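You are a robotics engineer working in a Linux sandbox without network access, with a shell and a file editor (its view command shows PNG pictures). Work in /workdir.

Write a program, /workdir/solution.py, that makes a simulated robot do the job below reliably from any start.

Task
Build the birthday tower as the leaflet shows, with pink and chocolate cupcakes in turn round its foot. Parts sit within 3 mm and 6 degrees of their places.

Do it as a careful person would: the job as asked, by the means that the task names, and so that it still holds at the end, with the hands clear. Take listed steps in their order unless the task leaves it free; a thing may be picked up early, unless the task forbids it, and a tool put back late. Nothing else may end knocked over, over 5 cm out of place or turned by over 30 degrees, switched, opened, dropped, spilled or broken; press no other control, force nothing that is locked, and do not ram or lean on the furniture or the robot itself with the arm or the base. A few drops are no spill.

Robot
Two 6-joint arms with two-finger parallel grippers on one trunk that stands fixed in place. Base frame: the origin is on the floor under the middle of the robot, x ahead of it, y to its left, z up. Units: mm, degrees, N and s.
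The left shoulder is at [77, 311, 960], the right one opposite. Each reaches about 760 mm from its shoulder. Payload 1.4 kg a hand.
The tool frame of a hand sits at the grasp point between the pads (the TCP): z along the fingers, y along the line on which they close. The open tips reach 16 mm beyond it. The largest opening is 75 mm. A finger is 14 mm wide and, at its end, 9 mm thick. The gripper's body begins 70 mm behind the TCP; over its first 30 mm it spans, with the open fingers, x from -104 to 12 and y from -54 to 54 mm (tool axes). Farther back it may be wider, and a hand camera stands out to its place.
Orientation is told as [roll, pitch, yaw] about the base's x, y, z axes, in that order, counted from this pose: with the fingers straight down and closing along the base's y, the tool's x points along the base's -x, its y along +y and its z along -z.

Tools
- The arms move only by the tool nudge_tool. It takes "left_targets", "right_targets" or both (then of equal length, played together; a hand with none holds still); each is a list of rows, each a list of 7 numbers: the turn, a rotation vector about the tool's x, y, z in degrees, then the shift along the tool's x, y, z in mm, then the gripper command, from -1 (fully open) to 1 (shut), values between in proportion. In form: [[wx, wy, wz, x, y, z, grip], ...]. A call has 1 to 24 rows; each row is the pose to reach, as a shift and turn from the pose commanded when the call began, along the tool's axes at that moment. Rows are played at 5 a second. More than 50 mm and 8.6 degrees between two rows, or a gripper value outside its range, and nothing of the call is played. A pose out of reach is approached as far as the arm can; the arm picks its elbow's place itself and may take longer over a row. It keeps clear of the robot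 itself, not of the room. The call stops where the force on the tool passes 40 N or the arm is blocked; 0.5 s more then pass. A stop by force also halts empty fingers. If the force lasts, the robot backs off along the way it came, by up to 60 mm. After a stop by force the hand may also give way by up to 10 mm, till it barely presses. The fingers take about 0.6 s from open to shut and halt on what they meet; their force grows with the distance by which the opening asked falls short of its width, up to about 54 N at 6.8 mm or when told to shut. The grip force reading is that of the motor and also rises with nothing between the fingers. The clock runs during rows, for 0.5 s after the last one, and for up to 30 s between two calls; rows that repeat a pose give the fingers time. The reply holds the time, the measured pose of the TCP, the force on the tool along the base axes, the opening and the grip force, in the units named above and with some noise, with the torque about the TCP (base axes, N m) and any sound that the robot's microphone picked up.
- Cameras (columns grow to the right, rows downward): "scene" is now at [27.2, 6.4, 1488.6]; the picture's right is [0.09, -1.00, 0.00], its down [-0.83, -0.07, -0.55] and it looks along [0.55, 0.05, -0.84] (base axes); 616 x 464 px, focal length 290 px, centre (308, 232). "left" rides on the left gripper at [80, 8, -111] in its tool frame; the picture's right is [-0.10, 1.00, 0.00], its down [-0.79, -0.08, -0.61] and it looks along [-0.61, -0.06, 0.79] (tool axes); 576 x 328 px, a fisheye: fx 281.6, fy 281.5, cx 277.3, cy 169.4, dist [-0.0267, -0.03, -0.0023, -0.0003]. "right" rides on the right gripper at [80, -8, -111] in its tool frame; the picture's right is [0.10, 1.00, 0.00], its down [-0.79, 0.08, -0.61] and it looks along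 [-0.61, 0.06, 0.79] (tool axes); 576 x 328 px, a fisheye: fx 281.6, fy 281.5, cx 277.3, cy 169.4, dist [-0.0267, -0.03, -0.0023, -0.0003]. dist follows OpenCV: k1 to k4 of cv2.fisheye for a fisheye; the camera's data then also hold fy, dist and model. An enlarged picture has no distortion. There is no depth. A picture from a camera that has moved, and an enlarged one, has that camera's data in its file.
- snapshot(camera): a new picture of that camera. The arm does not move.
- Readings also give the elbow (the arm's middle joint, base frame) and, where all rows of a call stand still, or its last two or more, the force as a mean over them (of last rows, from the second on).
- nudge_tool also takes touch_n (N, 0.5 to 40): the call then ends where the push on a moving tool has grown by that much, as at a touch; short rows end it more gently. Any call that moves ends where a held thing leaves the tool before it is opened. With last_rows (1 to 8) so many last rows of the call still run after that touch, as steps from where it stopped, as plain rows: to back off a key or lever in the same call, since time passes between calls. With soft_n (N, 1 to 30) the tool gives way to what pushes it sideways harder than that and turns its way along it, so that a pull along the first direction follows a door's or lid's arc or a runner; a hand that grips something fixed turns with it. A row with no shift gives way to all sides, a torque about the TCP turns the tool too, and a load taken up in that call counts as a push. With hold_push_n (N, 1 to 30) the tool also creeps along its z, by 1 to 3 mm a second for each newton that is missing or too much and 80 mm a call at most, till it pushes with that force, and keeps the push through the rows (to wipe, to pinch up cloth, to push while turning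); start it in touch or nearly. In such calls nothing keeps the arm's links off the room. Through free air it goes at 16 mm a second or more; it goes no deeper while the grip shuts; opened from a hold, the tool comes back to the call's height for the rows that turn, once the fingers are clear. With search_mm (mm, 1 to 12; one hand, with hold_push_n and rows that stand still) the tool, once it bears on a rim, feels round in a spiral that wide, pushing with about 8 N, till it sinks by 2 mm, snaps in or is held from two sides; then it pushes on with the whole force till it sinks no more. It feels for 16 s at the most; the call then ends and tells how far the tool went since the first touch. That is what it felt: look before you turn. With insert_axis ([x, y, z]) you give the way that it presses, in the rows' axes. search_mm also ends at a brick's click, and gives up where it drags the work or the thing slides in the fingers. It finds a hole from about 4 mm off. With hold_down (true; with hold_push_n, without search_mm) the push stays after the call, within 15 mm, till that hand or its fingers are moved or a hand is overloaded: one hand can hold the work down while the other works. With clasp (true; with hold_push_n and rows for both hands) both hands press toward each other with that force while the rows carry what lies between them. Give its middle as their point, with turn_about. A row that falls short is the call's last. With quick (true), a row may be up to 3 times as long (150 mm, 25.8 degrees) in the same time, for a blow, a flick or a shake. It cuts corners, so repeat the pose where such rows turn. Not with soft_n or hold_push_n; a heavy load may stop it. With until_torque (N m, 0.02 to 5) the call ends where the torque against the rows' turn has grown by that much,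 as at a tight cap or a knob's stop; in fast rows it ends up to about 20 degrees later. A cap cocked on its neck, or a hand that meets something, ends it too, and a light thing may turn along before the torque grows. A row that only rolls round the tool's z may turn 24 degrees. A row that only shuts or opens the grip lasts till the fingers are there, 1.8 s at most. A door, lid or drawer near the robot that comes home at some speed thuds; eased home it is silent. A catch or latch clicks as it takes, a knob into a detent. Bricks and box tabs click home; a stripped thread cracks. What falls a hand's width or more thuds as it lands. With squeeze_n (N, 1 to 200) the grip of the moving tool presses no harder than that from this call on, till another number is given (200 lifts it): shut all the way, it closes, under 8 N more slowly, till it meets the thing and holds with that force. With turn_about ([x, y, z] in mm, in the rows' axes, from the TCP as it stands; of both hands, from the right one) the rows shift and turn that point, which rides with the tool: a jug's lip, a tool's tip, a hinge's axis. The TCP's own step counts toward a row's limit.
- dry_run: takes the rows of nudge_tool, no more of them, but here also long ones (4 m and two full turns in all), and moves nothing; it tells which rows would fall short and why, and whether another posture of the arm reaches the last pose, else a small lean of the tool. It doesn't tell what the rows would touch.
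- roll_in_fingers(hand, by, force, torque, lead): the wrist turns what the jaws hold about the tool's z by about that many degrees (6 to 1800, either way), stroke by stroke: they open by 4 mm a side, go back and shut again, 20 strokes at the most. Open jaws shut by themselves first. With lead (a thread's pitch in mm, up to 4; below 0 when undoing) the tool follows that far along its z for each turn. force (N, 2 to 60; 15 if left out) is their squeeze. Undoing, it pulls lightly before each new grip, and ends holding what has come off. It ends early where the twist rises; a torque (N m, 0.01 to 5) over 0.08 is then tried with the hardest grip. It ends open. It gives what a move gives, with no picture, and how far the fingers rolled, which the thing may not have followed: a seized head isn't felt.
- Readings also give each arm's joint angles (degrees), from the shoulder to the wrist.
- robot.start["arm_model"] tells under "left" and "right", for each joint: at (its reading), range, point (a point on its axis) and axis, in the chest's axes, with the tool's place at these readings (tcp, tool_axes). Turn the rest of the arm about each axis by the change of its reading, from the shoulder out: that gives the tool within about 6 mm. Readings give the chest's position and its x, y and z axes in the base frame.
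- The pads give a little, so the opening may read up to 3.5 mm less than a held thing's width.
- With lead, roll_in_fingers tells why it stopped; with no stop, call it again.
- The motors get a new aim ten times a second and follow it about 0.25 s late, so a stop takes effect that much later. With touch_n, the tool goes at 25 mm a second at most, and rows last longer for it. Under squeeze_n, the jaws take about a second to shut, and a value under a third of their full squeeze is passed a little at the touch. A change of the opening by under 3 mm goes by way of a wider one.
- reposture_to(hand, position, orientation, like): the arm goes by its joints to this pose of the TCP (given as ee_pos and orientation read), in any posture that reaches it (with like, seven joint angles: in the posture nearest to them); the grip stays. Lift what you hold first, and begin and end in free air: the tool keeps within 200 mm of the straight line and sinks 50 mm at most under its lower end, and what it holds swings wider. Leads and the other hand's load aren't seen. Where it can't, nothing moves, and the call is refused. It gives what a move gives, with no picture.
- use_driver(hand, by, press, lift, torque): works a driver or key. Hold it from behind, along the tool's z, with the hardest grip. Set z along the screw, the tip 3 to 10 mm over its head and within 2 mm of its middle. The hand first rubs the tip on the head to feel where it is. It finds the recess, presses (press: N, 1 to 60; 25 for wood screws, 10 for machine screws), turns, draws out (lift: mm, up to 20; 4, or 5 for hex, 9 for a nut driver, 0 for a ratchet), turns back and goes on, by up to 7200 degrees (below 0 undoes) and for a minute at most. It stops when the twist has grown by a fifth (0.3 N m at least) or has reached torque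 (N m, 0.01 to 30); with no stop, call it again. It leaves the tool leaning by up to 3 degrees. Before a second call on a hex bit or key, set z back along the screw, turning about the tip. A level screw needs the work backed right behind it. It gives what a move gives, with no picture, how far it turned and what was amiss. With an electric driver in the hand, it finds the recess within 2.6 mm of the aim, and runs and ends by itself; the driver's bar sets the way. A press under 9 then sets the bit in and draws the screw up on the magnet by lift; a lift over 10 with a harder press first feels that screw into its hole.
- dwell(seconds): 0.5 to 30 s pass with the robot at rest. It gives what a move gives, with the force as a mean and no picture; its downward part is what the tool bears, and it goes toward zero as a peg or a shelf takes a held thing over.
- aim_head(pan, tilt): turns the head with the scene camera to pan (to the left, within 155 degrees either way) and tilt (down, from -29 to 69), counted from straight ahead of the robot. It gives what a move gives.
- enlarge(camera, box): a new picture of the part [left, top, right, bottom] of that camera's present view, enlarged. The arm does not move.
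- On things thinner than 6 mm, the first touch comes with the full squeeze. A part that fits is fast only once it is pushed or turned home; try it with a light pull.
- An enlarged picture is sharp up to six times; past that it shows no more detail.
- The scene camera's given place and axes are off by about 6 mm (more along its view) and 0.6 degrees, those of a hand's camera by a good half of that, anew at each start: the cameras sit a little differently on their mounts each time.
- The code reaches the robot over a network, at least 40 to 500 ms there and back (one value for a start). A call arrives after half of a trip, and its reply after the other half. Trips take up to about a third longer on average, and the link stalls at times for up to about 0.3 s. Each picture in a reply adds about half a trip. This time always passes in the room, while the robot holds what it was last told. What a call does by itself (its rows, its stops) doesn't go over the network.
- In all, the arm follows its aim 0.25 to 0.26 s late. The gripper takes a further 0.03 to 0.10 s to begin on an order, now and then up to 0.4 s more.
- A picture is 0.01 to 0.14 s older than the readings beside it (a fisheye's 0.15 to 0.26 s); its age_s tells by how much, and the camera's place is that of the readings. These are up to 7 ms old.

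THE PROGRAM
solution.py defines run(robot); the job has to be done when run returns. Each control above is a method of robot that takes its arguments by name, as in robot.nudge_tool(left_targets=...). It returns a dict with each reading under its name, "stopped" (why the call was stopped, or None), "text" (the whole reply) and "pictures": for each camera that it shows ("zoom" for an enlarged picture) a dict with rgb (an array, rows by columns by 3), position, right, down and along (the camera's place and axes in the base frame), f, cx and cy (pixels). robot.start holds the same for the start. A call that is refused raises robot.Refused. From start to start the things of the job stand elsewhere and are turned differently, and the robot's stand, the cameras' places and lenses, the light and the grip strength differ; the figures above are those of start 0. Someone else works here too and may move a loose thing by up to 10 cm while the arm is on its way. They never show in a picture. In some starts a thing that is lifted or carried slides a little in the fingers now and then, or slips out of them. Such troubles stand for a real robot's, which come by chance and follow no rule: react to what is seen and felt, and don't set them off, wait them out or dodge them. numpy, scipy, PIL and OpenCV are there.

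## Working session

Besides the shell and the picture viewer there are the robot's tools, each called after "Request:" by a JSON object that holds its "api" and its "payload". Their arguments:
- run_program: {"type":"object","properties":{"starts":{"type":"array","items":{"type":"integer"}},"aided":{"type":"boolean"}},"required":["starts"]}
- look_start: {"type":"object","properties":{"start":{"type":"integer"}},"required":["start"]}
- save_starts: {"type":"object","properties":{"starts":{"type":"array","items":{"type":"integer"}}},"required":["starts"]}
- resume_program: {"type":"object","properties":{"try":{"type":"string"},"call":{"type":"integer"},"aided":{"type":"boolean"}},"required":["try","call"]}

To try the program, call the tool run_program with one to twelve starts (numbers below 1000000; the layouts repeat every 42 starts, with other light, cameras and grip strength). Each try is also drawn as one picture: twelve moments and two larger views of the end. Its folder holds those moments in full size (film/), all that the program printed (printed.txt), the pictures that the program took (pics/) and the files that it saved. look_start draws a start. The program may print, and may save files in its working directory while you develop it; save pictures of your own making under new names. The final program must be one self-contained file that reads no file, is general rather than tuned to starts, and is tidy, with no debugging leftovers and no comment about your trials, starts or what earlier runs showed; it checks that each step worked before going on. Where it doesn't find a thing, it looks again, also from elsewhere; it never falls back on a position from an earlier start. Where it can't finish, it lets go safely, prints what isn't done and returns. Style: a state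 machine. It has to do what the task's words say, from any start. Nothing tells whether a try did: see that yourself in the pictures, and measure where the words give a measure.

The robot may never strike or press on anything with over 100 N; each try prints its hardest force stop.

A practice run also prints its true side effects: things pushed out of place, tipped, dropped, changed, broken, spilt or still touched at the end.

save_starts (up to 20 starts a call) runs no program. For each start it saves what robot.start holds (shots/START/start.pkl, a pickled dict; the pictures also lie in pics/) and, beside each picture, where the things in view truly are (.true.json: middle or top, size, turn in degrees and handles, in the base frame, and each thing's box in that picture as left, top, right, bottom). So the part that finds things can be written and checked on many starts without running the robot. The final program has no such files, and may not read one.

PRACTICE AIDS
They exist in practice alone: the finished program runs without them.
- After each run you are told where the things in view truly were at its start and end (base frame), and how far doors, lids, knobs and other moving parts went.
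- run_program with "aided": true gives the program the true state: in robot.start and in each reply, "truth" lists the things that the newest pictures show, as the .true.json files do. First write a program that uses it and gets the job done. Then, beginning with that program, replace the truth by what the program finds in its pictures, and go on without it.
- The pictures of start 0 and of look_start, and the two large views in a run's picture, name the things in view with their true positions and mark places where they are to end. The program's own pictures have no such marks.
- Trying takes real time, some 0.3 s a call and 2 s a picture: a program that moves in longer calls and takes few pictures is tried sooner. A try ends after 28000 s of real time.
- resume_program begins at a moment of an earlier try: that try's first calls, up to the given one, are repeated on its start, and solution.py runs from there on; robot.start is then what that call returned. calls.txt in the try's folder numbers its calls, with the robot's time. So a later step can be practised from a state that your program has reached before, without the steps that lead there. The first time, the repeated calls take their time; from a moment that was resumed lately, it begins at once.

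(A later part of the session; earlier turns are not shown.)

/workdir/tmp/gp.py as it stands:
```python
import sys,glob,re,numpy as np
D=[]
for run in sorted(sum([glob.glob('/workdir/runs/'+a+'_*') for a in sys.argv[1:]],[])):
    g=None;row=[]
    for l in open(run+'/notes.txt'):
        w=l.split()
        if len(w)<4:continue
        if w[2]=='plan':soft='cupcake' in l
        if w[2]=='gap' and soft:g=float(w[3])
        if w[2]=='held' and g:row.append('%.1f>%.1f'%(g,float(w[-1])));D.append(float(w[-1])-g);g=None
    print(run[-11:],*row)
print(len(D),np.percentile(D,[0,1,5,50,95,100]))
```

```bash
cd /workdir; cat src/e_find.py src/f_space.py
```

```text
# ---------------------------------------------------------------- finding things

STANDING = [8, 8, 1.0, 0.2, 0.2, 10]        # slack of a thing that stands on a known level
LEANING = [8, 8, 2.0, 3, 3, 10]             # and of one that has come down anyhow
CLOSE_FIT = (12, 8, 5, 3, 2)                # pixels within which edges are sought, pass by pass, from close by
WORKSPACE = grid(640, 4) + [500, -30, 0]
WORKSPACE = WORKSPACE[abs(WORKSPACE[:, 0] - 500) < 290]


def peaks(places, scores, least, apart, count):
    """Indices of the best places that lie some way from each other."""
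    scores, chosen = scores.copy(), []
    while len(chosen) < count and (scores > least).any():
        chosen.append(scores.argmax())
        scores[norm(places - places[chosen[-1]], axis=1) < apart] = 0
    return chosen


def colour_share(view, colour, places, marks):
    """For each place, the share of these points round it that show the colour."""
    return np.mean([sample(view.colours[colour], pixels) * view.shows(pixels)
                    for mark in marks for pixels in [view.project(places + mark)]], 0)


def best_sighting(view, model, guesses, slack, reaches=(8, 5, 3, 2)):
    return max((Sighting(view, model, guess, slack, reaches) for guess in guesses), key=lambda s: s.share)


def distinct(view, kind, sightings):
    """The good sightings, best first, less those that are the same thing seen in another way."""
    kept, pixels = [], []
    for sighting in sorted(sightings, key=lambda s: -s.share):
        middle = sighting.pose @ kind.middle
        apart = max(1.3 * kind.radius, 16) * view.scale(middle)
        if sighting.share > 0.5 and all(norm(view.project(middle) - pixel) > apart for pixel in pixels):
            kept.append(sighting)
            pixels.append(view.project(middle))
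    return kept


def spot(view, kind, places, fallen=False):
    """Sightings of the parts of a kind that stand, or lie, near any of these places."""
    posture, ring = kind.lying if fallen else Pose(), radial(np.arange(0, 360, 30))
    turns = range(0, 360, 12) if fallen else range(0, 90, 9) if kind is CAKE else (0,)
    marks = posture @ kind.marks.mean(0) + kind.radius / 3 * ring if fallen else kind.marks
    scores = colour_share(view, kind.colour, places, marks)
    places, scores = places[scores > 0.2], scores[scores > 0.2]
    scores -= colour_share(view, kind.colour, places, UP * (posture @ kind.middle) + (1.5 * kind.radius + 8) * ring)
    found, model = [], gripped(kind.model, posture)
    for index in peaks(places, scores, 0.15, max(kind.radius, 12), 4 + 4 * len(kind.seats)):
        guesses = sweep(view, model, Pose(places[index]), 9 + 0.25 * kind.radius, 2, turns, 2)
        found.append(best_sighting(view, model, guesses, LEANING if fallen else STANDING))
        found[-1].pose = found[-1].pose @ posture
    return distinct(view, kind, found)


def spot_stand(view, model, yaw, doubt):
    """The stand anywhere on the table, turned within `doubt` of `yaw`; or None."""
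    places, ring = WORKSPACE + UP * DECK, radial(np.arange(0, 360, 15))
    scores = colour_share(view, 'blue', places, 122 * ring) - colour_share(view, 'blue', places, 140 * ring)
    guesses = [guess for index in peaks(places, scores, 0.2, 100, 2) for half in (-doubt, 0)
               for guess in sweep(view, model, upright(*places[index], yaw + half), 8, 2, range(0, doubt, 3), 1)]
    sighting = guesses and best_sighting(view, model, guesses, [20, 20, 10, 0.7, 0.7, 10], (8, 6, 4, 3, 2))
    return sighting if sighting and sighting.share > 0.5 else None


# ---------------------------------------------------------------- room to move

# The hand as balls (x, y, z, radius) in the tool's frame; a finger's y is counted from its pad.
FINGER_BALLS = np.array([[x, r, z, r] for x, z, r in [
    (4.5, 13.5, 3), (-1, 13.5, 3), (4, 6, 3.7), (-6, 6, 3.5), (3, -2, 4.3), (-6, -2, 4.3), (-16, -2, 3.5),
    (1, -12, 6), (-12, -12, 6), (-25, -14, 5), (-1, -24, 8.5), (-18, -26, 8.5), (-36, -28, 7), (-5, -40, 12.5),
    (-30, -42, 12.5), (-55, -48, 12.5), (-5, -56, 12.5), (-30, -56, 12.5), (-78, -50, 12.5), (-26, -14, 3),
    (-36, -24, 3), (-46, -34, 4), (-57, -38, 4), (-68, -39, 4), (-79, -40, 4)]])
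BODY_BALLS = np.array([[x, y, -74, 12] for x in (-92, -69, -46, -23, 0) for y in (-28, 0, 28)] + [
    [-44, 0, -104, 29], [-44, 0, -132, 29], [-44, 0, -166, 33], [-88, 0, -98, 18],
    [88, 0, -122, 23], [58, 0, -120, 12], [30, 0, -120, 12]], float)


def hand_balls(gaps):
    """The hand with its fingers at one opening or at several."""
    finger = np.concatenate([FINGER_BALLS + [0, gap / 2, 0, 0] for gap in np.atleast_1d(gaps)])
    return np.r_[finger, finger * [1, -1, 1, 1], BODY_BALLS]


def block(centre, radius, bottom, top, half=(0, 0), yaw=0.0):
    """An upright obstacle: a rectangle of the given half sides, widened all round by `radius`."""
    return [*centre[:2], *radial(yaw)[:2], *half, radius, bottom, top]


ROBOT_BODY = [block([-40, 0], 0, 0, 858, (200, 700)), block([60, 300], 62, 0, 1040), block([60, -300], 62, 0, 1040)]
FAR = 45.0      # distances beyond this don't matter


def clearance(balls, blocks):
    """The least distance from each set of balls to any block."""
    X, Y, Z, size = balls.reshape(-1, 4).T.copy()
    least, bottoms = np.full(len(X), FAR), Z - size - FAR
    for x, y, c, s, length, width, radius, bottom, top in blocks:
        near = np.flatnonzero((bottoms < top) & (abs(Y - y) < size + (FAR + length + width + radius)))
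        dx, dy, z = X[near] - x, Y[near] - y, Z[near]
        aside = np.hypot(np.maximum(abs(c * dx + s * dy) - length, 0),
                         np.maximum(abs(c * dy - s * dx) - width, 0)) - radius
        above = np.maximum(z - top, bottom - z)
        apart = np.hypot(np.maximum(aside, 0), np.maximum(above, 0)) + np.minimum(np.maximum(aside, above), 0)
        least[near] = np.minimum(least[near], apart - size[near])
    return least.reshape(balls.shape[:-1]).min(-1)


def assess(arm, p, R, balls, blocks):
    """For arrays of tool poses: the millimetres to the nearest obstacle and the degrees to a limit."""
    joints, room = arm.solve(p, R)
    centres = np.concatenate([p[..., None, :] + balls[:, :3] @ R.swapaxes(-1, -2),
                              arm.kinematics.wrist_points(joints, p, R)], -2)
    radii = np.broadcast_to(np.r_[balls[:, 3], 38, 40][:, None], (*centres.shape[:-1], 1))
    balls = np.concatenate([centres, radii], -1)
    return np.minimum(clearance(balls, blocks), clearance(balls[..., :-2, :], ROBOT_BODY)), room


def merit(arm, stations, gaps, blocks):
    """How comfortable the worst pose in each row of stations is; below zero it won't do."""
    p, R = np.array([[s.p for s in row] for row in stations]), np.array([[s.R for s in row] for row in stations])
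    worth = arm.solve(p, R)[1].min(1) - 3
    reached = worth > 0
    clear = assess(arm, p[reached], R[reached], hand_balls(gaps), blocks)[0].min(1)
    worth[reached] = np.minimum(worth[reached], clear - 2)
    return np.minimum(worth, 8)


def hiddenness(eyes, points, blocks):
    """For each eye, the share of the points that something hides from it."""
    lines = points[:, None] + (eyes[:, None, None] - points[:, None]) * np.linspace(0.1, 0.8, 12)[:, None]
    return (clearance(np.concatenate([lines, np.full((*lines.shape[:-1], 1), 5.0)], -1), blocks) < 0).mean(1)


def forearm_gap(arm, tool, eye, point):
    """How near the forearm comes to a line of sight with the tool at this pose."""
    offsets = np.linspace(*arm.kinematics.chain(arm.kinematics.joints(tool))[1][2:4], 8) - eye
    return norm(np.cross(offsets, point - eye), axis=1).min() / norm(point - eye)


def hide_arm(view, arm):
    """Marks what an arm hides in a view from the head."""
    corners, points = np.array(list(product((-0.85, 0.85), repeat=3))), arm.kinematics.chain(arm.joints())[1]
    for link in (points[2:4], points[3:]):
        view.cover(np.concatenate([point + 45 * corners for point in link]))
    for *centre, radius in hand_balls(arm.gap):
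        view.cover(arm.pose @ (centre + radius * corners))


def route(arm, goal, balls, blocks):
    """The shortest clear way to a pose, by way of up to two raised or drawn-in poses, and its margin."""
    start = arm.pose
    ends = np.array([start.p, goal.p])
    slack = assess(arm, ends, np.array([start.R, goal.R]), balls, blocks)[0] - 1.5
    least_room = min(3, arm.solve(start.p, start.R)[1] - 1)

    @cache
    def is_clear(first, second, margin):
        p, R = between(first, second, np.linspace(0, 1, int(norm(second.p - first.p) / 12) + 6))
        needed = np.minimum((slack + max(margin - 8, 0) / 48 * norm(p[:, None] - ends, axis=2)).min(1), margin)
        joints, room = arm.solve(p, R)
        return (room.min() > least_room and abs(np.diff(joints, axis=0)).max() < 45
                and (assess(arm, p, R, balls, blocks)[0] > needed).all())

    def vias(pose):
        inward = radial(bearing(arm.base - pose.p))
        return [pose + (UP * rise + inward * pull) for rise in (0, 30, 60, 100, 150, 200) for pull in (0, 50, 110)]

    def length(way):
        return sum(norm(b.p - a.p) for a, b in zip(way, way[1:]))

    def by_joints(way):
        joints = np.linspace(*(arm.solve(pose.p, pose.R)[0] for pose in way[1:3]), 6)[1:-1]
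        return [*way[:2], *(arm.shoulder() @ arm.kinematics.tool(q) for q in joints), *way[2:]]

    ways = sorted(([start, a, b, goal] for a, b in product(vias(start), vias(goal))), key=length)
    for margin, shape in ((20, list), (10, list), (10, by_joints), (4, list), (4, by_joints), (1.5, list)):
        for way in ways:
            if is_clear(*way[:2], margin) and is_clear(*way[2:], margin):
                way = shape(way)
                if all(is_clear(*leg, margin) for leg in zip(way[1:-2], way[2:])):
                    return way[1:], margin
    arm.shunned.append(goal)
    raise Setback(f'the {arm.name} arm finds no clear way')


# ---------------------------------------------------------------- what stands on the table

@dataclass(eq=False)
class Part:
    kind: Kind
    pose: Pose              # in the base frame while it is loose, in the stand's once it is seated
    seat: int = None
    upset: bool = False     # it has come down somewhere by accident

    @property
    def fallen(self):
        return self.pose.tilt > 45

    def balls(self, held):
        """Balls that fill it, in the frame of the tool that holds it."""
        balls = []
        for radius, bottom, top in self.kind.bodies:
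            size = min(radius, max((top - bottom) / 2, 4))
            ring = (radius - size) * radial(np.arange(0, 360, 360 if radius == size else 20))
            for height in np.linspace(bottom + size, top - size, int((top - bottom) / size / 2) + 1):
                balls += [[*point, size] for point in held @ (ring + UP * height)]
        return np.array(balls)

    def blocks(self, pose):
        if pose.tilt > 15:
            return [block([x, y], size, z - size, z + size) for x, y, z, size in self.balls(pose)]
        return [block(pose @ (UP * (low + high) / 2), radius, pose.p[2] + low, pose.p[2] + high)
                for radius, low, high in self.kind.bodies]


class Layout:
    """The parts, the stand and the things round them, as last seen."""

    def __init__(self, gauge):
        self.gauge, self.parts, self.fixtures, self.front = gauge, [], {}, None
        self.spots = []         # where the cupcakes stood at first
        self.misses = []        # where a part was not found, had no room for a grip, or lay on its side

    def loose(self, *kinds):
        return [part for part in self.parts if part.kind in kinds and part.seat is None]

    def seated(self, *kinds):
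        return [part for part in self.parts if part.kind in kinds and part.seat is not None]

    def vacant(self, kind):
        return sorted(set(range(len(kind.seats))) - {part.seat for part in self.seated(kind)})

    def strays(self, *kinds):
        """The loose parts that are on the stand."""
        return [part for part in self.loose(*kinds) if norm((part.pose.p - self.gauge.stand().p)[:2]) < STAND_RADIUS]

    def pose(self, part):
        return part.pose if part.seat is None else self.gauge.stand() @ part.pose

    def seat(self, kind, index):
        support = self.pose(self.seated(CAKE)[0]) if kind is CANDLE else self.gauge.stand()
        return support @ Pose(kind.seats[index])

    def surroundings(self, *without):
        """All that is in the way apart from the stand and what is seated on it."""
        return [block(ORIGIN, 2000, 0, TABLE), *(entry for entries in self.fixtures.values() for entry in entries),
                *(entry for part in self.loose(*STEPS) if part not in without for entry in part.blocks(part.pose))]

    def blocks(self, *without):
        stand = self.gauge.stand()
        return [*self.surroundings(*without), block(stand.p, STAND_RADIUS, TABLE, DECK),
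                *(block(peg, 4.3, DECK, DECK + PEG_HEIGHT) for peg in stand @ PEGS[self.vacant(PILLAR)]),
                *(entry for part in self.seated(*STEPS) for entry in part.blocks(self.pose(part)))]

    def airspace(self):
        """The blocks to keep clear of on the way: a cupcake may have been moved to anywhere on its tray."""
        tray = [[*entry[:-1], PINK.rest + PINK.height] for entry in self.fixtures['tray']]
        return self.blocks() + tray * bool(self.loose(PINK, CHOCOLATE))

    def floor(self):
        """Points all over the surfaces on which a part may come down."""
        places, stand = WORKSPACE + UP * TABLE, block(self.gauge.stand().p, STAND_RADIUS, TABLE, DECK)
        balls = np.c_[places + UP * 2, np.ones(len(places))][:, None]
        for top in (self.fixtures['tray'][0], self.fixtures['rack'][0], stand):
            places[clearance(balls, [top]) < 0, 2] = top[-1]
        places = places[clearance(balls, self.fixtures['leaflet']) > 0]
        return np.concatenate([places, *(self.pose(cake) @ (grid(48, 4) + UP * 63) for cake in self.seated(CAKE))])

    def is_new(self, point):
        """Whether a part seen at this point is neither a known one nor one that could not be taken up."""
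        known = [entry for part in self.parts for entry in part.blocks(self.pose(part))]
        return clearance(np.r_[point, 1][None], known) > 0 and sum(norm(point - miss) < 25 for miss in self.misses) < 3

    def hide(self, view, parts):
        """Marks what these parts hide in a view."""
        for part in parts:
            view.cover(part.kind.hull(self.pose(part)))

    def among_seated(self, model, pose=Pose(), *without):
        """A model at this pose on the stand, less what the seated parts hide of it."""
        return shaded(model, [[x, y, radius, z + low, z + high] for part in self.seated(*STEPS) if part not in without
                              for x, y, z in [pose.inv() @ part.pose.p] for radius, low, high in part.kind.bodies])

    def is_gone(self, view, part):
        """Whether a view shows the seat of a seated part, but not the part."""
        pose, bare = self.pose(part), sunk(part.kind.model) if part.kind.soft else part.kind.model
        model, eye = self.among_seated(bare, part.pose, part), pose.inv() @ view.pose.p
        whole, shown = (sum(len(edge[1]) for edge in edges(eye)) for edges in (bare, model))
        if shown < 0.5 * whole:
            return False
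        sighting = Sighting(view, model, pose, [2.5, 2.5, 1, 1, 1, 3], (8, 6, 4, 3, 2))
        note('seated', part.kind.name, sighting.share, pose.step_to(sighting.pose))
        return sighting.share < 0.35

    def note_fixtures(self, view, room):
        """Places the rack, the tray and the riser under their parts, and marks what else is near."""
        pillars, candles, (cake,), cupcakes = (np.array([part.pose.p for part in self.loose(*kinds)])
                                               for kinds in ([PILLAR], [CANDLE], [CAKE], [PINK, CHOCOLATE]))
        rack = upright(*(pillars.mean(0) + candles.mean(0)) / 2, bearing(pillars.mean(0) - candles.mean(0)))
        tray = upright(*cupcakes.mean(0), bearing(np.linalg.svd(cupcakes - cupcakes.mean(0))[2][0]))
        stand, light = self.gauge.stand(), view.tints['light']
        self.front, self.spots = min(candles[:, 0].min(), cupcakes[:, 0].min()) - 25, cupcakes
        view.cover(rack @ np.array(list(product((-48, 48), (-103, 103), (-22, 0)))))
        view.cover(tray @ np.array(list(product((-180, 180), (-105, 105), [0]))))
        view.cover(stand @ (STAND_RADIUS * radial(np.arange(0, 360, 15))))
        view.cover(CAKE.hull(upright(*cake[:2], TABLE)))
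        self.hide(view, self.parts)
        view.covered = cv2.dilate(view.covered, np.ones((27, 27)))
        # To the right of the cake stand other people's things: they are tinted or dark.
        cells = grid(360, 14) + [*cake[:2], TABLE + 5]
        cells = cells[(cells[:, 1] < cake[1] - 90) & (cells[:, 0] > self.front + 25)]
        pixels = view.project(cells)
        shade, tint = (sample(cv2.blur(image, (5, 5)), pixels) for image in (
            light, np.hypot(view.tints['blue'], 1.5 * view.tints['rosy'])))
        clutter = cells[view.shows(pixels) & ((tint > 0.11) | (shade < np.median(shade) - 0.8))]
        # Behind the stand, the first sharp edges are those of the leaflet's foot.
        lanes = np.array(list(product(range(-300, 301, 10), range(110, 400, 4))))[:, ::-1].reshape(61, -1, 2)
        lanes = np.dstack([lanes + stand.p[:2], np.full(lanes.shape[:2], TABLE)])
        pixels = view.project(lanes)
        sharp = view.shows(pixels) & (sample(cv2.blur(abs(light - cv2.blur(light, (9, 9))), (7, 7)), pixels) > 0.03)
        depths = median_filter(np.where(sharp, lanes[..., 0], np.inf).min(1), 5)
        # The higher table on the left has a blue cloth near its corner.
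        cells = grid(400, 10) + [800, 650, COUNTER]
        cloth = cells[(cells[:, 1] > cupcakes[:, 1].max() + 70) & (colour_share(room, 'blue', cells, grid(40, 10)) > 0.55)]
        corners = cloth[cloth.sum(1).argsort()[:1]] - [70, 100, 0]
        self.fixtures = {
            'rack': [block(rack.p, 0, TABLE, DECK, (45, 100), rack.yaw)]
                    + [block(peg, 4.5, DECK, DECK + PEG_HEIGHT) for peg in pillars],
            'tray': [block(tray.p, 0, TABLE, TABLE + 4.5, (162, 90), tray.yaw)],
            'riser': [block(cake, 36, TABLE, RISER), block(cake, 50, TABLE, TABLE + 4)],
            'leaflet': [block([x + 40, y], 0, TABLE, 1000, (40, 20))
                        for x, y in zip(depths[::3], lanes[::3, 0, 1]) if x < 900],
            'counter': [block(corner + 300, 0, 0, COUNTER, (300, 300)) for corner in corners],
            'clutter': [block(cell, 10, TABLE, TABLE + 160) for cell in clutter]}

    def berth(self):
        """Where the stand is best within reach of both arms, on the table and clear of the rest."""
        here = self.gauge.stand().p * [1, 1, 0]
        places = here + grid(160, 10)
        places = places[places[:, 0] >= min(self.front + 110, here[0])]
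        others = self.fixtures['rack'] + self.fixtures['tray'] + self.fixtures['riser'] + [
            block(part.pose.p, part.kind.radius, 0, 0) for part in self.loose(*STEPS)]
        way = here + (places - here)[:, None] * np.linspace(0, 1, 6)[:, None]
        balls = np.concatenate([way, np.full((*way.shape[:2], 1), STAND_RADIUS)], -1)
        clear = clearance(balls[:, :, None], [[*entry[:7], -1, 1] for entry in others])
        cost = norm(places - [440, 0, 0], axis=1) + 4 * np.maximum(28 - clear[:, -1], 0)
        cost += 1000 * (clear.min(1) < min(clear[0, 0] - 2, 15))
        return places[cost.argmin()] + UP * DECK
```

Request:
{"api": "run_program", "payload": {"starts": [22,21,20,24,43,64,63,61]}}

```text
start 22: the program ran to its end; ended at 1015 s after 579 calls; force stops 0; side effects: none; picture: runs/057_start22/film.png
truly, at the start (base frame, mm): blue tower stand middle [566.0, 43.0, 759.0], turned 84.0 degrees; pink cupcake middle [485.0, 342.0, 769.0], turned 5.0 degrees; chocolate cupcake middle [492.0, 264.0, 769.0], turned 52.0 degrees; pink cupcake middle [568.0, 271.0, 769.0], turned 99.0 degrees; chocolate cupcake middle [561.0, 349.0, 769.0], turned 146.0 degrees; pink cupcake middle [636.0, 355.0, 769.0], turned -167.0 degrees; chocolate cupcake middle [643.0, 278.0, 769.0], turned -120.0 degrees; pink cupcake middle [712.0, 362.0, 769.0], turned -73.0 degrees; chocolate cupcake middle [739.0, 291.0, 769.0], turned -122.0 degrees; gold pillar middle [498.0, -175.0, 809.0], turned -86.0 degrees; striped candle middle [448.0, -178.0, 786.0], turned -86.0 degrees; gold pillar middle [501.0, -222.0, 809.0], turned -86.0 degrees; striped candle middle [452.0, -226.0, 786.0], turned -86.0 degrees; gold pillar middle [505.0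, -270.0, 809.0], turned -86.0 degrees; striped candle middle [455.0, -274.0, 786.0], turned -86.0 degrees; gold pillar middle [508.0, -318.0, 809.0], turned -86.0 degrees
truly, at the end (base frame, mm): blue tower stand middle [546.0, 36.0, 759.0], turned 47.0 degrees; pink cupcake middle [474.0, 104.0, 787.0], turned -58.0 degrees; chocolate cupcake middle [549.0, -61.0, 787.0], turned 152.0 degrees; chocolate cupcake middle [645.0, 39.0, 787.0], turned -34.0 degrees; pink cupcake middle [619.0, -30.0, 787.0], turned 11.0 degrees; chocolate cupcake middle [543.0, 134.0, 787.0], turned 158.0 degrees; pink cupcake middle [480.0, -37.0, 787.0], turned 49.0 degrees; chocolate cupcake middle [448.0, 34.0, 787.0], turned -155.0 degrees; gold pillar middle [501.0, 34.0, 809.0], turned -106.0 degrees; striped candle middle [575.0, 38.0, 948.0], turned -72.0 degrees; gold pillar middle [545.0, 82.0, 809.0], turned -107.0 degrees; striped candle middle [546.0, 65.0, 948.0], turned -58.0 degrees; gold pillar middle [548.0, -9.0, 809.0], turned -120.0 degrees; striped candle middle [548.0, 9.0, 948.0], turned -54.0 degrees; gold pillar middle [592.0, 37.0, 809.0], turned -111.0 degrees; striped candle middle [519.0, 36.0, 948.0], turned -48.0 degrees
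The tower is built.

start 21: the program ran to its end; ended at 1088 s after 551 calls; force stops 0; side effects: none; picture: runs/057_start21/film.png
truly, at the start (base frame, mm): blue tower stand middle [453.0, 103.0, 759.0], turned -179.0 degrees; pink cupcake middle [363.0, 434.0, 769.0], turned -3.0 degrees; chocolate cupcake middle [352.0, 338.0, 769.0], turned -12.0 degrees; pink cupcake middle [435.0, 352.0, 769.0], turned 91.0 degrees; chocolate cupcake middle [439.0, 430.0, 769.0], turned 138.0 degrees; pink cupcake middle [515.0, 426.0, 769.0], turned -175.0 degrees; chocolate cupcake middle [511.0, 348.0, 769.0], turned -128.0 degrees; pink cupcake middle [586.0, 431.0, 769.0], turned 127.0 degrees; chocolate cupcake middle [587.0, 344.0, 769.0], turned -34.0 degrees; gold pillar middle [350.0, -93.0, 809.0], turned -91.0 degrees; striped candle middle [300.0, -91.0, 786.0], turned -91.0 degrees; gold pillar middle [349.0, -141.0, 809.0], turned -91.0 degrees; striped candle middle [299.0, -139.0, 786.0], turned -91.0 degrees; gold pillar middle [348.0, -189.0, 809.0], turned -91.0 degrees; striped candle middle [298.0, -187.0, 786.0], turned -91.0 degrees; gold pillar middle [346.0, -237.0, 809.0], turned -91.0 degrees
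truly, at the end (base frame, mm): blue tower stand middle [458.0, 52.0, 759.0], turned -82.0 degrees; pink cupcake middle [473.0, -43.0, 787.0], turned 16.0 degrees; chocolate cupcake middle [518.0, 130.0, 787.0], turned -142.0 degrees; pink cupcake middle [362.0, 39.0, 787.0], turned -155.0 degrees; chocolate cupcake middle [536.0, -8.0, 787.0], turned -101.0 degrees; pink cupcake middle [555.0, 65.0, 787.0], turned 6.0 degrees; chocolate cupcake middle [398.0, -27.0, 787.0], turned -85.0 degrees; pink cupcake middle [446.0, 149.0, 787.0], turned 14.0 degrees; chocolate cupcake middle [379.0, 113.0, 787.0], turned -104.0 degrees; gold pillar middle [494.0, 26.0, 809.0], turned 33.0 degrees; striped candle middle [482.0, 36.0, 948.0], turned -126.0 degrees; gold pillar middle [431.0, 16.0, 809.0], turned -7.0 degrees; striped candle middle [442.0, 30.0, 948.0], turned -111.0 degrees; gold pillar middle [486.0, 89.0, 809.0], turned -15.0 degrees; striped candle middle [436.0, 70.0, 948.0], turned -114.0 degrees; gold pillar middle [421.0, 80.0, 809.0], turned 29.0 degrees
Setback: the chocolate cupcake is not where it was.
Setback: the fingers missed the candle.
The tower is built.

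start 20: the program ran to its end; ended at 1103 s after 641 calls; force stops 0; side effects: none; picture: runs/057_start20/film.png
truly, at the start (base frame, mm): blue tower stand middle [501.0, -114.0, 759.0], turned -95.0 degrees; pink cupcake middle [425.0, 239.0, 769.0], turned -34.0 degrees; chocolate cupcake middle [435.0, 150.0, 769.0], turned -35.0 degrees; pink cupcake middle [509.0, 137.0, 769.0], turned 102.0 degrees; chocolate cupcake middle [522.0, 241.0, 769.0], turned 137.0 degrees; pink cupcake middle [598.0, 236.0, 769.0], turned -176.0 degrees; chocolate cupcake middle [592.0, 158.0, 769.0], turned -129.0 degrees; pink cupcake middle [674.0, 230.0, 769.0], turned -82.0 degrees; chocolate cupcake middle [668.0, 152.0, 769.0], turned -35.0 degrees; gold pillar middle [493.0, -328.0, 809.0], turned -94.0 degrees; striped candle middle [443.0, -325.0, 786.0], turned -94.0 degrees; gold pillar middle [490.0, -376.0, 809.0], turned -94.0 degrees; striped candle middle [440.0, -373.0, 786.0], turned -94.0 degrees; gold pillar middle [487.0, -424.0, 809.0], turned -94.0 degrees; striped candle middle [437.0, -421.0, 786.0], turned -94.0 degrees; gold pillar middle [484.0, -472.0, 809.0], turned -94.0 degrees
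truly, at the end (base frame, mm): blue tower stand middle [496.0, -82.0, 759.0], turned -57.0 degrees; pink cupcake middle [413.0, -134.0, 787.0], turned -53.0 degrees; chocolate cupcake middle [592.0, -104.0, 787.0], turned 147.0 degrees; pink cupcake middle [443.0, 1.0, 787.0], turned -180.0 degrees; chocolate cupcake middle [475.0, -178.0, 787.0], turned -142.0 degrees; pink cupcake middle [548.0, -163.0, 787.0], turned -19.0 degrees; chocolate cupcake middle [400.0, -62.0, 787.0], turned -127.0 degrees; pink cupcake middle [579.0, -29.0, 787.0], turned 101.0 degrees; chocolate cupcake middle [516.0, 13.0, 787.0], turned -92.0 degrees; gold pillar middle [504.0, -38.0, 809.0], turned 31.0 degrees; striped candle middle [442.0, -325.0, 786.0], turned -94.0 degrees; gold pillar middle [540.0, -91.0, 809.0], turned 39.0 degrees; striped candle middle [439.0, -372.0, 786.0], turned -94.0 degrees; gold pillar middle [451.0, -73.0, 809.0], turned 36.0 degrees; striped candle middle [436.0, -420.0, 786.0], turned -94.0 degrees; gold pillar middle [487.0, -126.0, 809.0], turned -5.0 degrees
Setback: the left arm was held up: stopped in row 7 (left hand): the held thing left the tool; the commanded pose is now the measured one.
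Setback: the pink cupcake is not to be seen in the fingers.
Setback: the right hand does not come to rest in its place.
Setback: the right hand does not come to rest in its place.
Setback: the cake is not where it was.
Setback: the cake is not where it was.
Not done: 1 of 1 (cake) not in place.
Not done: 4 of 4 (candle) not in place.

start 24: the program ran to its end; ended at 1124 s after 597 calls; force stops 0; side effects: tw cupcake5 broken; picture: runs/057_start24/film.png
truly, at the start (base frame, mm): blue tower stand middle [605.0, -77.0, 759.0], turned -87.0 degrees; pink cupcake middle [492.0, 250.0, 769.0], turned -10.0 degrees; chocolate cupcake middle [479.0, 173.0, 769.0], turned 37.0 degrees; pink cupcake middle [553.0, 160.0, 769.0], turned 84.0 degrees; chocolate cupcake middle [567.0, 236.0, 769.0], turned 131.0 degrees; pink cupcake middle [642.0, 223.0, 769.0], turned 178.0 degrees; chocolate cupcake middle [628.0, 146.0, 769.0], turned -135.0 degrees; pink cupcake middle [717.0, 209.0, 769.0], turned -88.0 degrees; chocolate cupcake middle [718.0, 131.0, 769.0], turned 21.0 degrees; gold pillar middle [504.0, -311.0, 809.0], turned -100.0 degrees; striped candle middle [455.0, -303.0, 786.0], turned -100.0 degrees; gold pillar middle [496.0, -359.0, 809.0], turned -100.0 degrees; striped candle middle [447.0, -350.0, 786.0], turned -100.0 degrees; gold pillar middle [488.0, -406.0, 809.0], turned -100.0 degrees; striped candle middle [438.0, -397.0, 786.0], turned -100.0 degrees; gold pillar middle [480.0, -453.0, 809.0], turned -100.0 degrees
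truly, at the end (base frame, mm): blue tower stand middle [510.0, -73.0, 759.0], turned -5.0 degrees; pink cupcake middle [500.0, -171.0, 787.0], turned 69.0 degrees; chocolate cupcake middle [586.0, -12.0, 787.0], turned -90.0 degrees; pink cupcake middle [414.0, -63.0, 787.0], turned 161.0 degrees; chocolate cupcake middle [571.0, -149.0, 787.0], turned -92.0 degrees; pink cupcake middle [609.0, -83.0, 787.0], turned -7.0 degrees; chocolate cupcake middle [435.0, -134.0, 787.0], turned 136.0 degrees; pink cupcake middle [519.0, 24.0, 787.0], turned 111.0 degrees; chocolate cupcake middle [447.0, 3.0, 787.0], turned -5.0 degrees; gold pillar middle [539.0, -107.0, 809.0], turned -5.0 degrees; striped candle middle [489.0, -91.0, 948.0], turned -74.0 degrees; gold pillar middle [476.0, -102.0, 809.0], turned -36.0 degrees; striped candle middle [493.0, -51.0, 948.0], turned -60.0 degrees; gold pillar middle [545.0, -44.0, 809.0], turned -43.0 degrees; striped candle middle [530.0, -94.0, 948.0], turned -52.0 degrees; gold pillar middle [481.0, -38.0, 809.0], turned -20.0 degrees
Setback: the left arm was held up: stopped in row 4 (left hand): the held thing left the tool; the commanded pose is now the measured one.
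Setback: the left arm was held up: stopped in row 1 (left hand): the held thing left the tool; the commanded pose is now the measured one.
Setback: the left arm cannot reach there.
The tower is built.

start 43: the program ran to its end; ended at 1049 s after 587 calls; force stops 0; side effects: tw cupcake4 broken; tw cupcake6 broken; picture: runs/057_start43/film.png
truly, at the start (base frame, mm): blue tower stand middle [373.0, -45.0, 759.0], turned -13.0 degrees; pink cupcake middle [317.0, 284.0, 769.0], turned -3.0 degrees; chocolate cupcake middle [313.0, 206.0, 769.0], turned 44.0 degrees; pink cupcake middle [389.0, 202.0, 769.0], turned 91.0 degrees; chocolate cupcake middle [393.0, 279.0, 769.0], turned 138.0 degrees; pink cupcake middle [469.0, 275.0, 769.0], turned -175.0 degrees; chocolate cupcake middle [459.0, 172.0, 769.0], turned -101.0 degrees; pink cupcake middle [549.0, 288.0, 769.0], turned 37.0 degrees; chocolate cupcake middle [541.0, 193.0, 769.0], turned -34.0 degrees; gold pillar middle [366.0, -261.0, 809.0], turned -100.0 degrees; striped candle middle [317.0, -252.0, 786.0], turned -100.0 degrees; gold pillar middle [358.0, -308.0, 809.0], turned -100.0 degrees; striped candle middle [309.0, -300.0, 786.0], turned -100.0 degrees; gold pillar middle [350.0, -355.0, 809.0], turned -100.0 degrees; striped candle middle [301.0, -347.0, 786.0], turned -100.0 degrees; gold pillar middle [342.0, -403.0, 809.0], turned -100.0 degrees
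truly, at the end (base frame, mm): blue tower stand middle [459.0, -1.0, 759.0], turned -93.0 degrees; pink cupcake middle [465.0, 96.0, 787.0], turned 176.0 degrees; chocolate cupcake middle [386.0, -69.0, 787.0], turned 126.0 degrees; pink cupcake middle [557.0, -7.0, 787.0], turned -131.0 degrees; chocolate cupcake middle [526.0, -74.0, 787.0], turned -88.0 degrees; pink cupcake middle [454.0, -99.0, 787.0], turned -23.0 degrees; chocolate cupcake middle [533.0, 64.0, 787.0], turned 139.0 degrees; pink cupcake middle [360.0, 2.0, 787.0], turned 102.0 degrees; chocolate cupcake middle [393.0, 72.0, 787.0], turned -66.0 degrees; gold pillar middle [429.0, 32.0, 809.0], turned -153.0 degrees; striped candle middle [478.0, -22.0, 948.0], turned -110.0 degrees; gold pillar middle [425.0, -32.0, 809.0], turned 164.0 degrees; striped candle middle [441.0, 19.0, 948.0], turned -24.0 degrees; gold pillar middle [493.0, 28.0, 809.0], turned 179.0 degrees; striped candle middle [438.0, -20.0, 948.0], turned 3.0 degrees; gold pillar middle [489.0, -35.0, 809.0], turned 168.0 degrees
Setback: the stand is not where it was.
Setback: the left arm was held up: stopped in row 1 (left hand): the held thing left the tool; the commanded pose is now the measured one.
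Setback: the pink cupcake is not to be seen in the fingers.
The tower is built.

start 64: the program ran to its end; ended at 1052 s after 585 calls; force stops 0; side effects: none; picture: runs/057_start64/film.png
truly, at the start (base frame, mm): blue tower stand middle [566.0, 43.0, 759.0], turned 84.0 degrees; pink cupcake middle [485.0, 342.0, 769.0], turned 5.0 degrees; chocolate cupcake middle [492.0, 264.0, 769.0], turned 52.0 degrees; pink cupcake middle [568.0, 271.0, 769.0], turned 99.0 degrees; chocolate cupcake middle [561.0, 349.0, 769.0], turned 146.0 degrees; pink cupcake middle [636.0, 355.0, 769.0], turned -167.0 degrees; chocolate cupcake middle [643.0, 278.0, 769.0], turned -120.0 degrees; pink cupcake middle [712.0, 362.0, 769.0], turned -73.0 degrees; chocolate cupcake middle [739.0, 291.0, 769.0], turned -122.0 degrees; gold pillar middle [498.0, -175.0, 809.0], turned -86.0 degrees; striped candle middle [448.0, -178.0, 786.0], turned -86.0 degrees; gold pillar middle [501.0, -222.0, 809.0], turned -86.0 degrees; striped candle middle [452.0, -226.0, 786.0], turned -86.0 degrees; gold pillar middle [505.0, -270.0, 809.0], turned -86.0 degrees; striped candle middle [455.0, -274.0, 786.0], turned -86.0 degrees; gold pillar middle [508.0, -318.0, 809.0], turned -86.0 degrees
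truly, at the end (base frame, mm): blue tower stand middle [550.0, 35.0, 759.0], turned 42.0 degrees; pink cupcake middle [485.0, 109.0, 787.0], turned -54.0 degrees; chocolate cupcake middle [546.0, -63.0, 787.0], turned 145.0 degrees; pink cupcake middle [617.0, -38.0, 787.0], turned 31.0 degrees; chocolate cupcake middle [555.0, 135.0, 787.0], turned 152.0 degrees; pink cupcake middle [477.0, -31.0, 787.0], turned -3.0 degrees; chocolate cupcake middle [451.0, 43.0, 787.0], turned -156.0 degrees; gold pillar middle [505.0, 39.0, 809.0], turned -116.0 degrees; striped candle middle [579.0, 34.0, 948.0], turned -76.0 degrees; gold pillar middle [553.0, 81.0, 809.0], turned -136.0 degrees; striped candle middle [553.0, 64.0, 948.0], turned -60.0 degrees; gold pillar middle [547.0, -10.0, 809.0], turned -130.0 degrees; striped candle middle [550.0, 8.0, 948.0], turned -41.0 degrees; gold pillar middle [596.0, 33.0, 809.0], turned -125.0 degrees; striped candle middle [522.0, 38.0, 948.0], turned -41.0 degrees; birthday cake middle [551.0, 36.0, 885.0], turned -49.0 degrees
The tower is built.

start 63: the program ran to its end; ended at 972 s after 566 calls; force stops 0; side effects: none; picture: runs/057_start63/film.png
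truly, at the start (base frame, mm): blue tower stand middle [453.0, 103.0, 759.0], turned -179.0 degrees; pink cupcake middle [363.0, 434.0, 769.0], turned -3.0 degrees; chocolate cupcake middle [352.0, 338.0, 769.0], turned -12.0 degrees; pink cupcake middle [435.0, 352.0, 769.0], turned 91.0 degrees; chocolate cupcake middle [439.0, 430.0, 769.0], turned 138.0 degrees; pink cupcake middle [515.0, 426.0, 769.0], turned -175.0 degrees; chocolate cupcake middle [511.0, 348.0, 769.0], turned -128.0 degrees; pink cupcake middle [586.0, 431.0, 769.0], turned 127.0 degrees; chocolate cupcake middle [587.0, 344.0, 769.0], turned -34.0 degrees; gold pillar middle [350.0, -93.0, 809.0], turned -91.0 degrees; striped candle middle [300.0, -91.0, 786.0], turned -91.0 degrees; gold pillar middle [349.0, -141.0, 809.0], turned -91.0 degrees; striped candle middle [299.0, -139.0, 786.0], turned -91.0 degrees; gold pillar middle [348.0, -189.0, 809.0], turned -91.0 degrees; striped candle middle [298.0, -187.0, 786.0], turned -91.0 degrees; gold pillar middle [346.0, -237.0, 809.0], turned -91.0 degrees
truly, at the end (base frame, mm): blue tower stand middle [457.0, 50.0, 759.0], turned -76.0 degrees; pink cupcake middle [479.0, -47.0, 787.0], turned 20.0 degrees; chocolate cupcake middle [510.0, 133.0, 787.0], turned -144.0 degrees; pink cupcake middle [361.0, 26.0, 787.0], turned -145.0 degrees; chocolate cupcake middle [540.0, -3.0, 787.0], turned -95.0 degrees; pink cupcake middle [553.0, 72.0, 787.0], turned 13.0 degrees; chocolate cupcake middle [407.0, -33.0, 787.0], turned -77.0 degrees; pink cupcake middle [436.0, 145.0, 787.0], turned -29.0 degrees; chocolate cupcake middle [373.0, 103.0, 787.0], turned -73.0 degrees; gold pillar middle [495.0, 26.0, 809.0], turned 21.0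 degrees; striped candle middle [473.0, 75.0, 948.0], turned -111.0 degrees; gold pillar middle [433.0, 12.0, 809.0], turned 6.0 degrees; striped candle middle [443.0, 27.0, 948.0], turned -99.0 degrees; gold pillar middle [481.0, 89.0, 809.0], turned -6.0 degrees; striped candle middle [434.0, 66.0, 948.0], turned -100.0 degrees; gold pillar middle [418.0, 74.0, 809.0], turned 32.0 degrees
The tower is built.

start 61: the program ran to its end; ended at 1035 s after 539 calls; force stops 0; side effects: none; picture: runs/057_start61/film.png
truly, at the start (base frame, mm): blue tower stand middle [410.0, -48.0, 759.0], turned -15.0 degrees; pink cupcake middle [388.0, 278.0, 769.0], turned 31.0 degrees; chocolate cupcake middle [410.0, 196.0, 769.0], turned 48.0 degrees; pink cupcake middle [486.0, 198.0, 769.0], turned 95.0 degrees; chocolate cupcake middle [481.0, 302.0, 769.0], turned -162.0 degrees; pink cupcake middle [560.0, 277.0, 769.0], turned -171.0 degrees; chocolate cupcake middle [562.0, 199.0, 769.0], turned -124.0 degrees; pink cupcake middle [636.0, 278.0, 769.0], turned -77.0 degrees; chocolate cupcake middle [638.0, 200.0, 769.0], turned -30.0 degrees; gold pillar middle [426.0, -259.0, 809.0], turned -102.0 degrees; striped candle middle [378.0, -249.0, 786.0], turned -102.0 degrees; gold pillar middle [417.0, -306.0, 809.0], turned -102.0 degrees; striped candle middle [368.0, -296.0, 786.0], turned -102.0 degrees; gold pillar middle [407.0, -353.0, 809.0], turned -102.0 degrees; striped candle middle [358.0, -343.0, 786.0], turned -102.0 degrees; gold pillar middle [397.0, -400.0, 809.0], turned -102.0 degrees
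truly, at the end (base frame, mm): blue tower stand middle [436.0, -2.0, 759.0], turned -39.0 degrees; pink cupcake middle [359.0, 60.0, 787.0], turned -22.0 degrees; chocolate cupcake middle [446.0, -101.0, 787.0], turned 156.0 degrees; pink cupcake middle [497.0, 73.0, 787.0], turned -78.0 degrees; chocolate cupcake middle [427.0, 95.0, 787.0], turned 166.0 degrees; pink cupcake middle [375.0, -78.0, 787.0], turned 24.0 degrees; chocolate cupcake middle [340.0, -11.0, 787.0], turned -12.0 degrees; gold pillar middle [391.0, -6.0, 809.0], turned -90.0 degrees; striped candle middle [409.0, -4.0, 948.0], turned -79.0 degrees; gold pillar middle [441.0, -47.0, 809.0], turned -137.0 degrees; striped candle middle [440.0, -30.0, 948.0], turned -69.0 degrees; gold pillar middle [432.0, 43.0, 809.0], turned -122.0 degrees; striped candle middle [434.0, 27.0, 948.0], turned -59.0 degrees; gold pillar middle [481.0, 2.0, 809.0], turned -128.0 degrees; striped candle middle [465.0, 1.0, 948.0], turned -46.0 degrees; birthday cake middle [437.0, -2.0, 885.0], turned -39.0 degrees
The tower is built.
```

```bash
cd /workdir; for s in 20 24 43; do echo == $s; grep -v -e settle -e seated runs/057_start$s/notes.txt | grep -B5 -A9 'STOPPED' | grep -v -e TEXT -e SETBACK -e 'survey' | cut -c1-150; done; python tmp/gp.py 057
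```

```text
== 20
173 306 plan pink cupcake [513.58 137.41 744.  ] 1 6.92 35.0
173 306 STATE fetch
176 312 part 0.67 [ 0.8   0.41 -2.63  0.02  0.02  0.72]
180 320 gap 41.3 [ 1.08  0.53 -0.53 -0.3  -0.27 -0.37]
182 322 STOPPED stopped in row 7 (left hand): the held thing left the tool; the commanded pose is now the measured one
182 322 trouble stopped in row 7 (left hand): the held thing left the tool; the commanded pose is now the measured one [ 0.56 -1.17 23.69  0.   -0.28 
182 322 STATE recover
184 326 lagging [-0.    0.95  0.37  0.32 -0.   -0.  ]
187 333 lagging [ 0.73  0.29  0.23 -0.09 -1.25  0.44]
== 24
396 753 held 0.91 [-0.14 -0.25 -0.21  0.05  0.89 -0.02] 41.4
396 753 in hand [-0.   -0.25  0.24  0.11  0.89 -0.01]
396 753 stand left 0.9 [ 1.51  1.76 -0.49  0.07  0.04  0.07]
396 753 seat [ 0.57 -0.37 18.97] 0.98
402 764 STOPPED stopped in row 4 (left hand): the held thing left the tool; the commanded pose is now the measured one
402 764 trouble stopped in row 4 (left hand): the held thing left the tool; the commanded pose is now the measured one [-3.4   1.24 -9.19  0.63  0.78 
402 764 STATE recover
404 767 STOPPED stopped in row 1 (left hand): the held thing left the tool; the commanded pose is now the measured one
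404 767 trouble stopped in row 1 (left hand): the held thing left the tool; the commanded pose is now the measured one [ 2.53 -2.84 34.78 -0.78 -0.67 
406 775 lagging [-0.04 -0.24  0.84  0.65 -0.58 -0.24]
== 43
224 418 gap 39.1 [ 0.07  0.7  -1.5   0.73 -0.13  0.09]
226 422 lagging [-0.    0.39 -0.69 -0.19  0.    0.  ]
227 424 STATE carry
227 424 carry 8.0 1.14
228 425 STOPPED stopped in row 1 (left hand): the held thing left the tool; the commanded pose is now the measured one
228 425 trouble stopped in row 1 (left hand): the held thing left the tool; the commanded pose is now the measured one [ -36.77 -205.31  -33.41   -1.9
228 425 STATE recover
231 433 lagging [ 0.2  -0.68 -0.64 -0.17 -0.08  0.03]
--
301 560 plan pink cupcake [541.64 292.3  744.  ] 3 6.92 35.0
301 560 STATE fetch
304 566 part 0.8 [ 0.84 -0.27  1.12  0.03 -0.02 -0.01]
311 577 gap 33.7 [ 1.6  -0.05  0.66 -0.24 -0.31  0.15]
312 579 STOPPED stopped in row 2 (left hand): the held thing left the tool; the commanded pose is now the measured one
312 579 trouble stopped in row 2 (left hand): the held thing left the tool; the commanded pose is now the measured one [-0.08 -1.1  -0.   -0.05  0.16 
313 582 STATE carry
313 582 carry 6.65 0.0
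314 587 STATE insert
315 587 held 0.84 [-0.5  -0.12  0.07  0.05  0.63 -0.02] 30.1
315 587 in hand [ 0.03 -0.14  0.36  0.27  0.57 -0.01]
315 587 stand left 0.88 [-0.88 -0.06 -0.92  0.09  0.09 -0.23]
315 587 seat [-0.52 -0.67 16.58] 0.82
321 595 insert [0.08 0.2  0.37] [ 0.07  0.22 -0.02]
057_start20 41.3>38.6 41.3>37.5 40.1>40.1 39.5>39.5 37.4>37.4 39.8>39.8 39.0>39.0 39.8>39.8 39.1>39.1
057_start21 39.6>39.6 39.4>39.4 39.6>39.6 38.8>38.8 39.5>39.5 40.3>40.3 40.6>40.6 39.6>39.6
057_start22 39.8>39.8 39.1>39.1 39.2>39.2 39.9>39.9 40.5>40.5 40.6>40.6 40.8>40.8 40.0>40.0 38.9>38.9
057_start24 39.5>39.5 38.6>38.6 39.7>39.7 39.6>39.6 40.8>40.8 40.3>40.3 41.4>41.4 40.1>40.1
057_start43 39.6>39.6 38.9>38.7 39.1>36.0 32.9>32.9 33.7>30.1 39.8>39.8 40.4>40.4 39.6>39.6 40.1>40.1
057_start61 39.7>39.7 39.2>39.2 39.8>39.8 39.4>39.4 39.6>39.6 40.3>40.3 39.3>39.3 38.6>38.6
057_start63 39.9>39.9 39.6>39.6 39.6>39.6 39.3>39.3 39.6>39.6 40.2>40.2 39.2>39.2 39.5>39.5
057_start64 39.3>37.3 39.8>39.8 40.5>40.5 39.8>39.8 41.6>41.6 39.6>39.6 39.7>39.7 37.8>37.8 37.7>37.7
68 [-3.8   -3.666 -2.455  0.     0.     0.   ]
```

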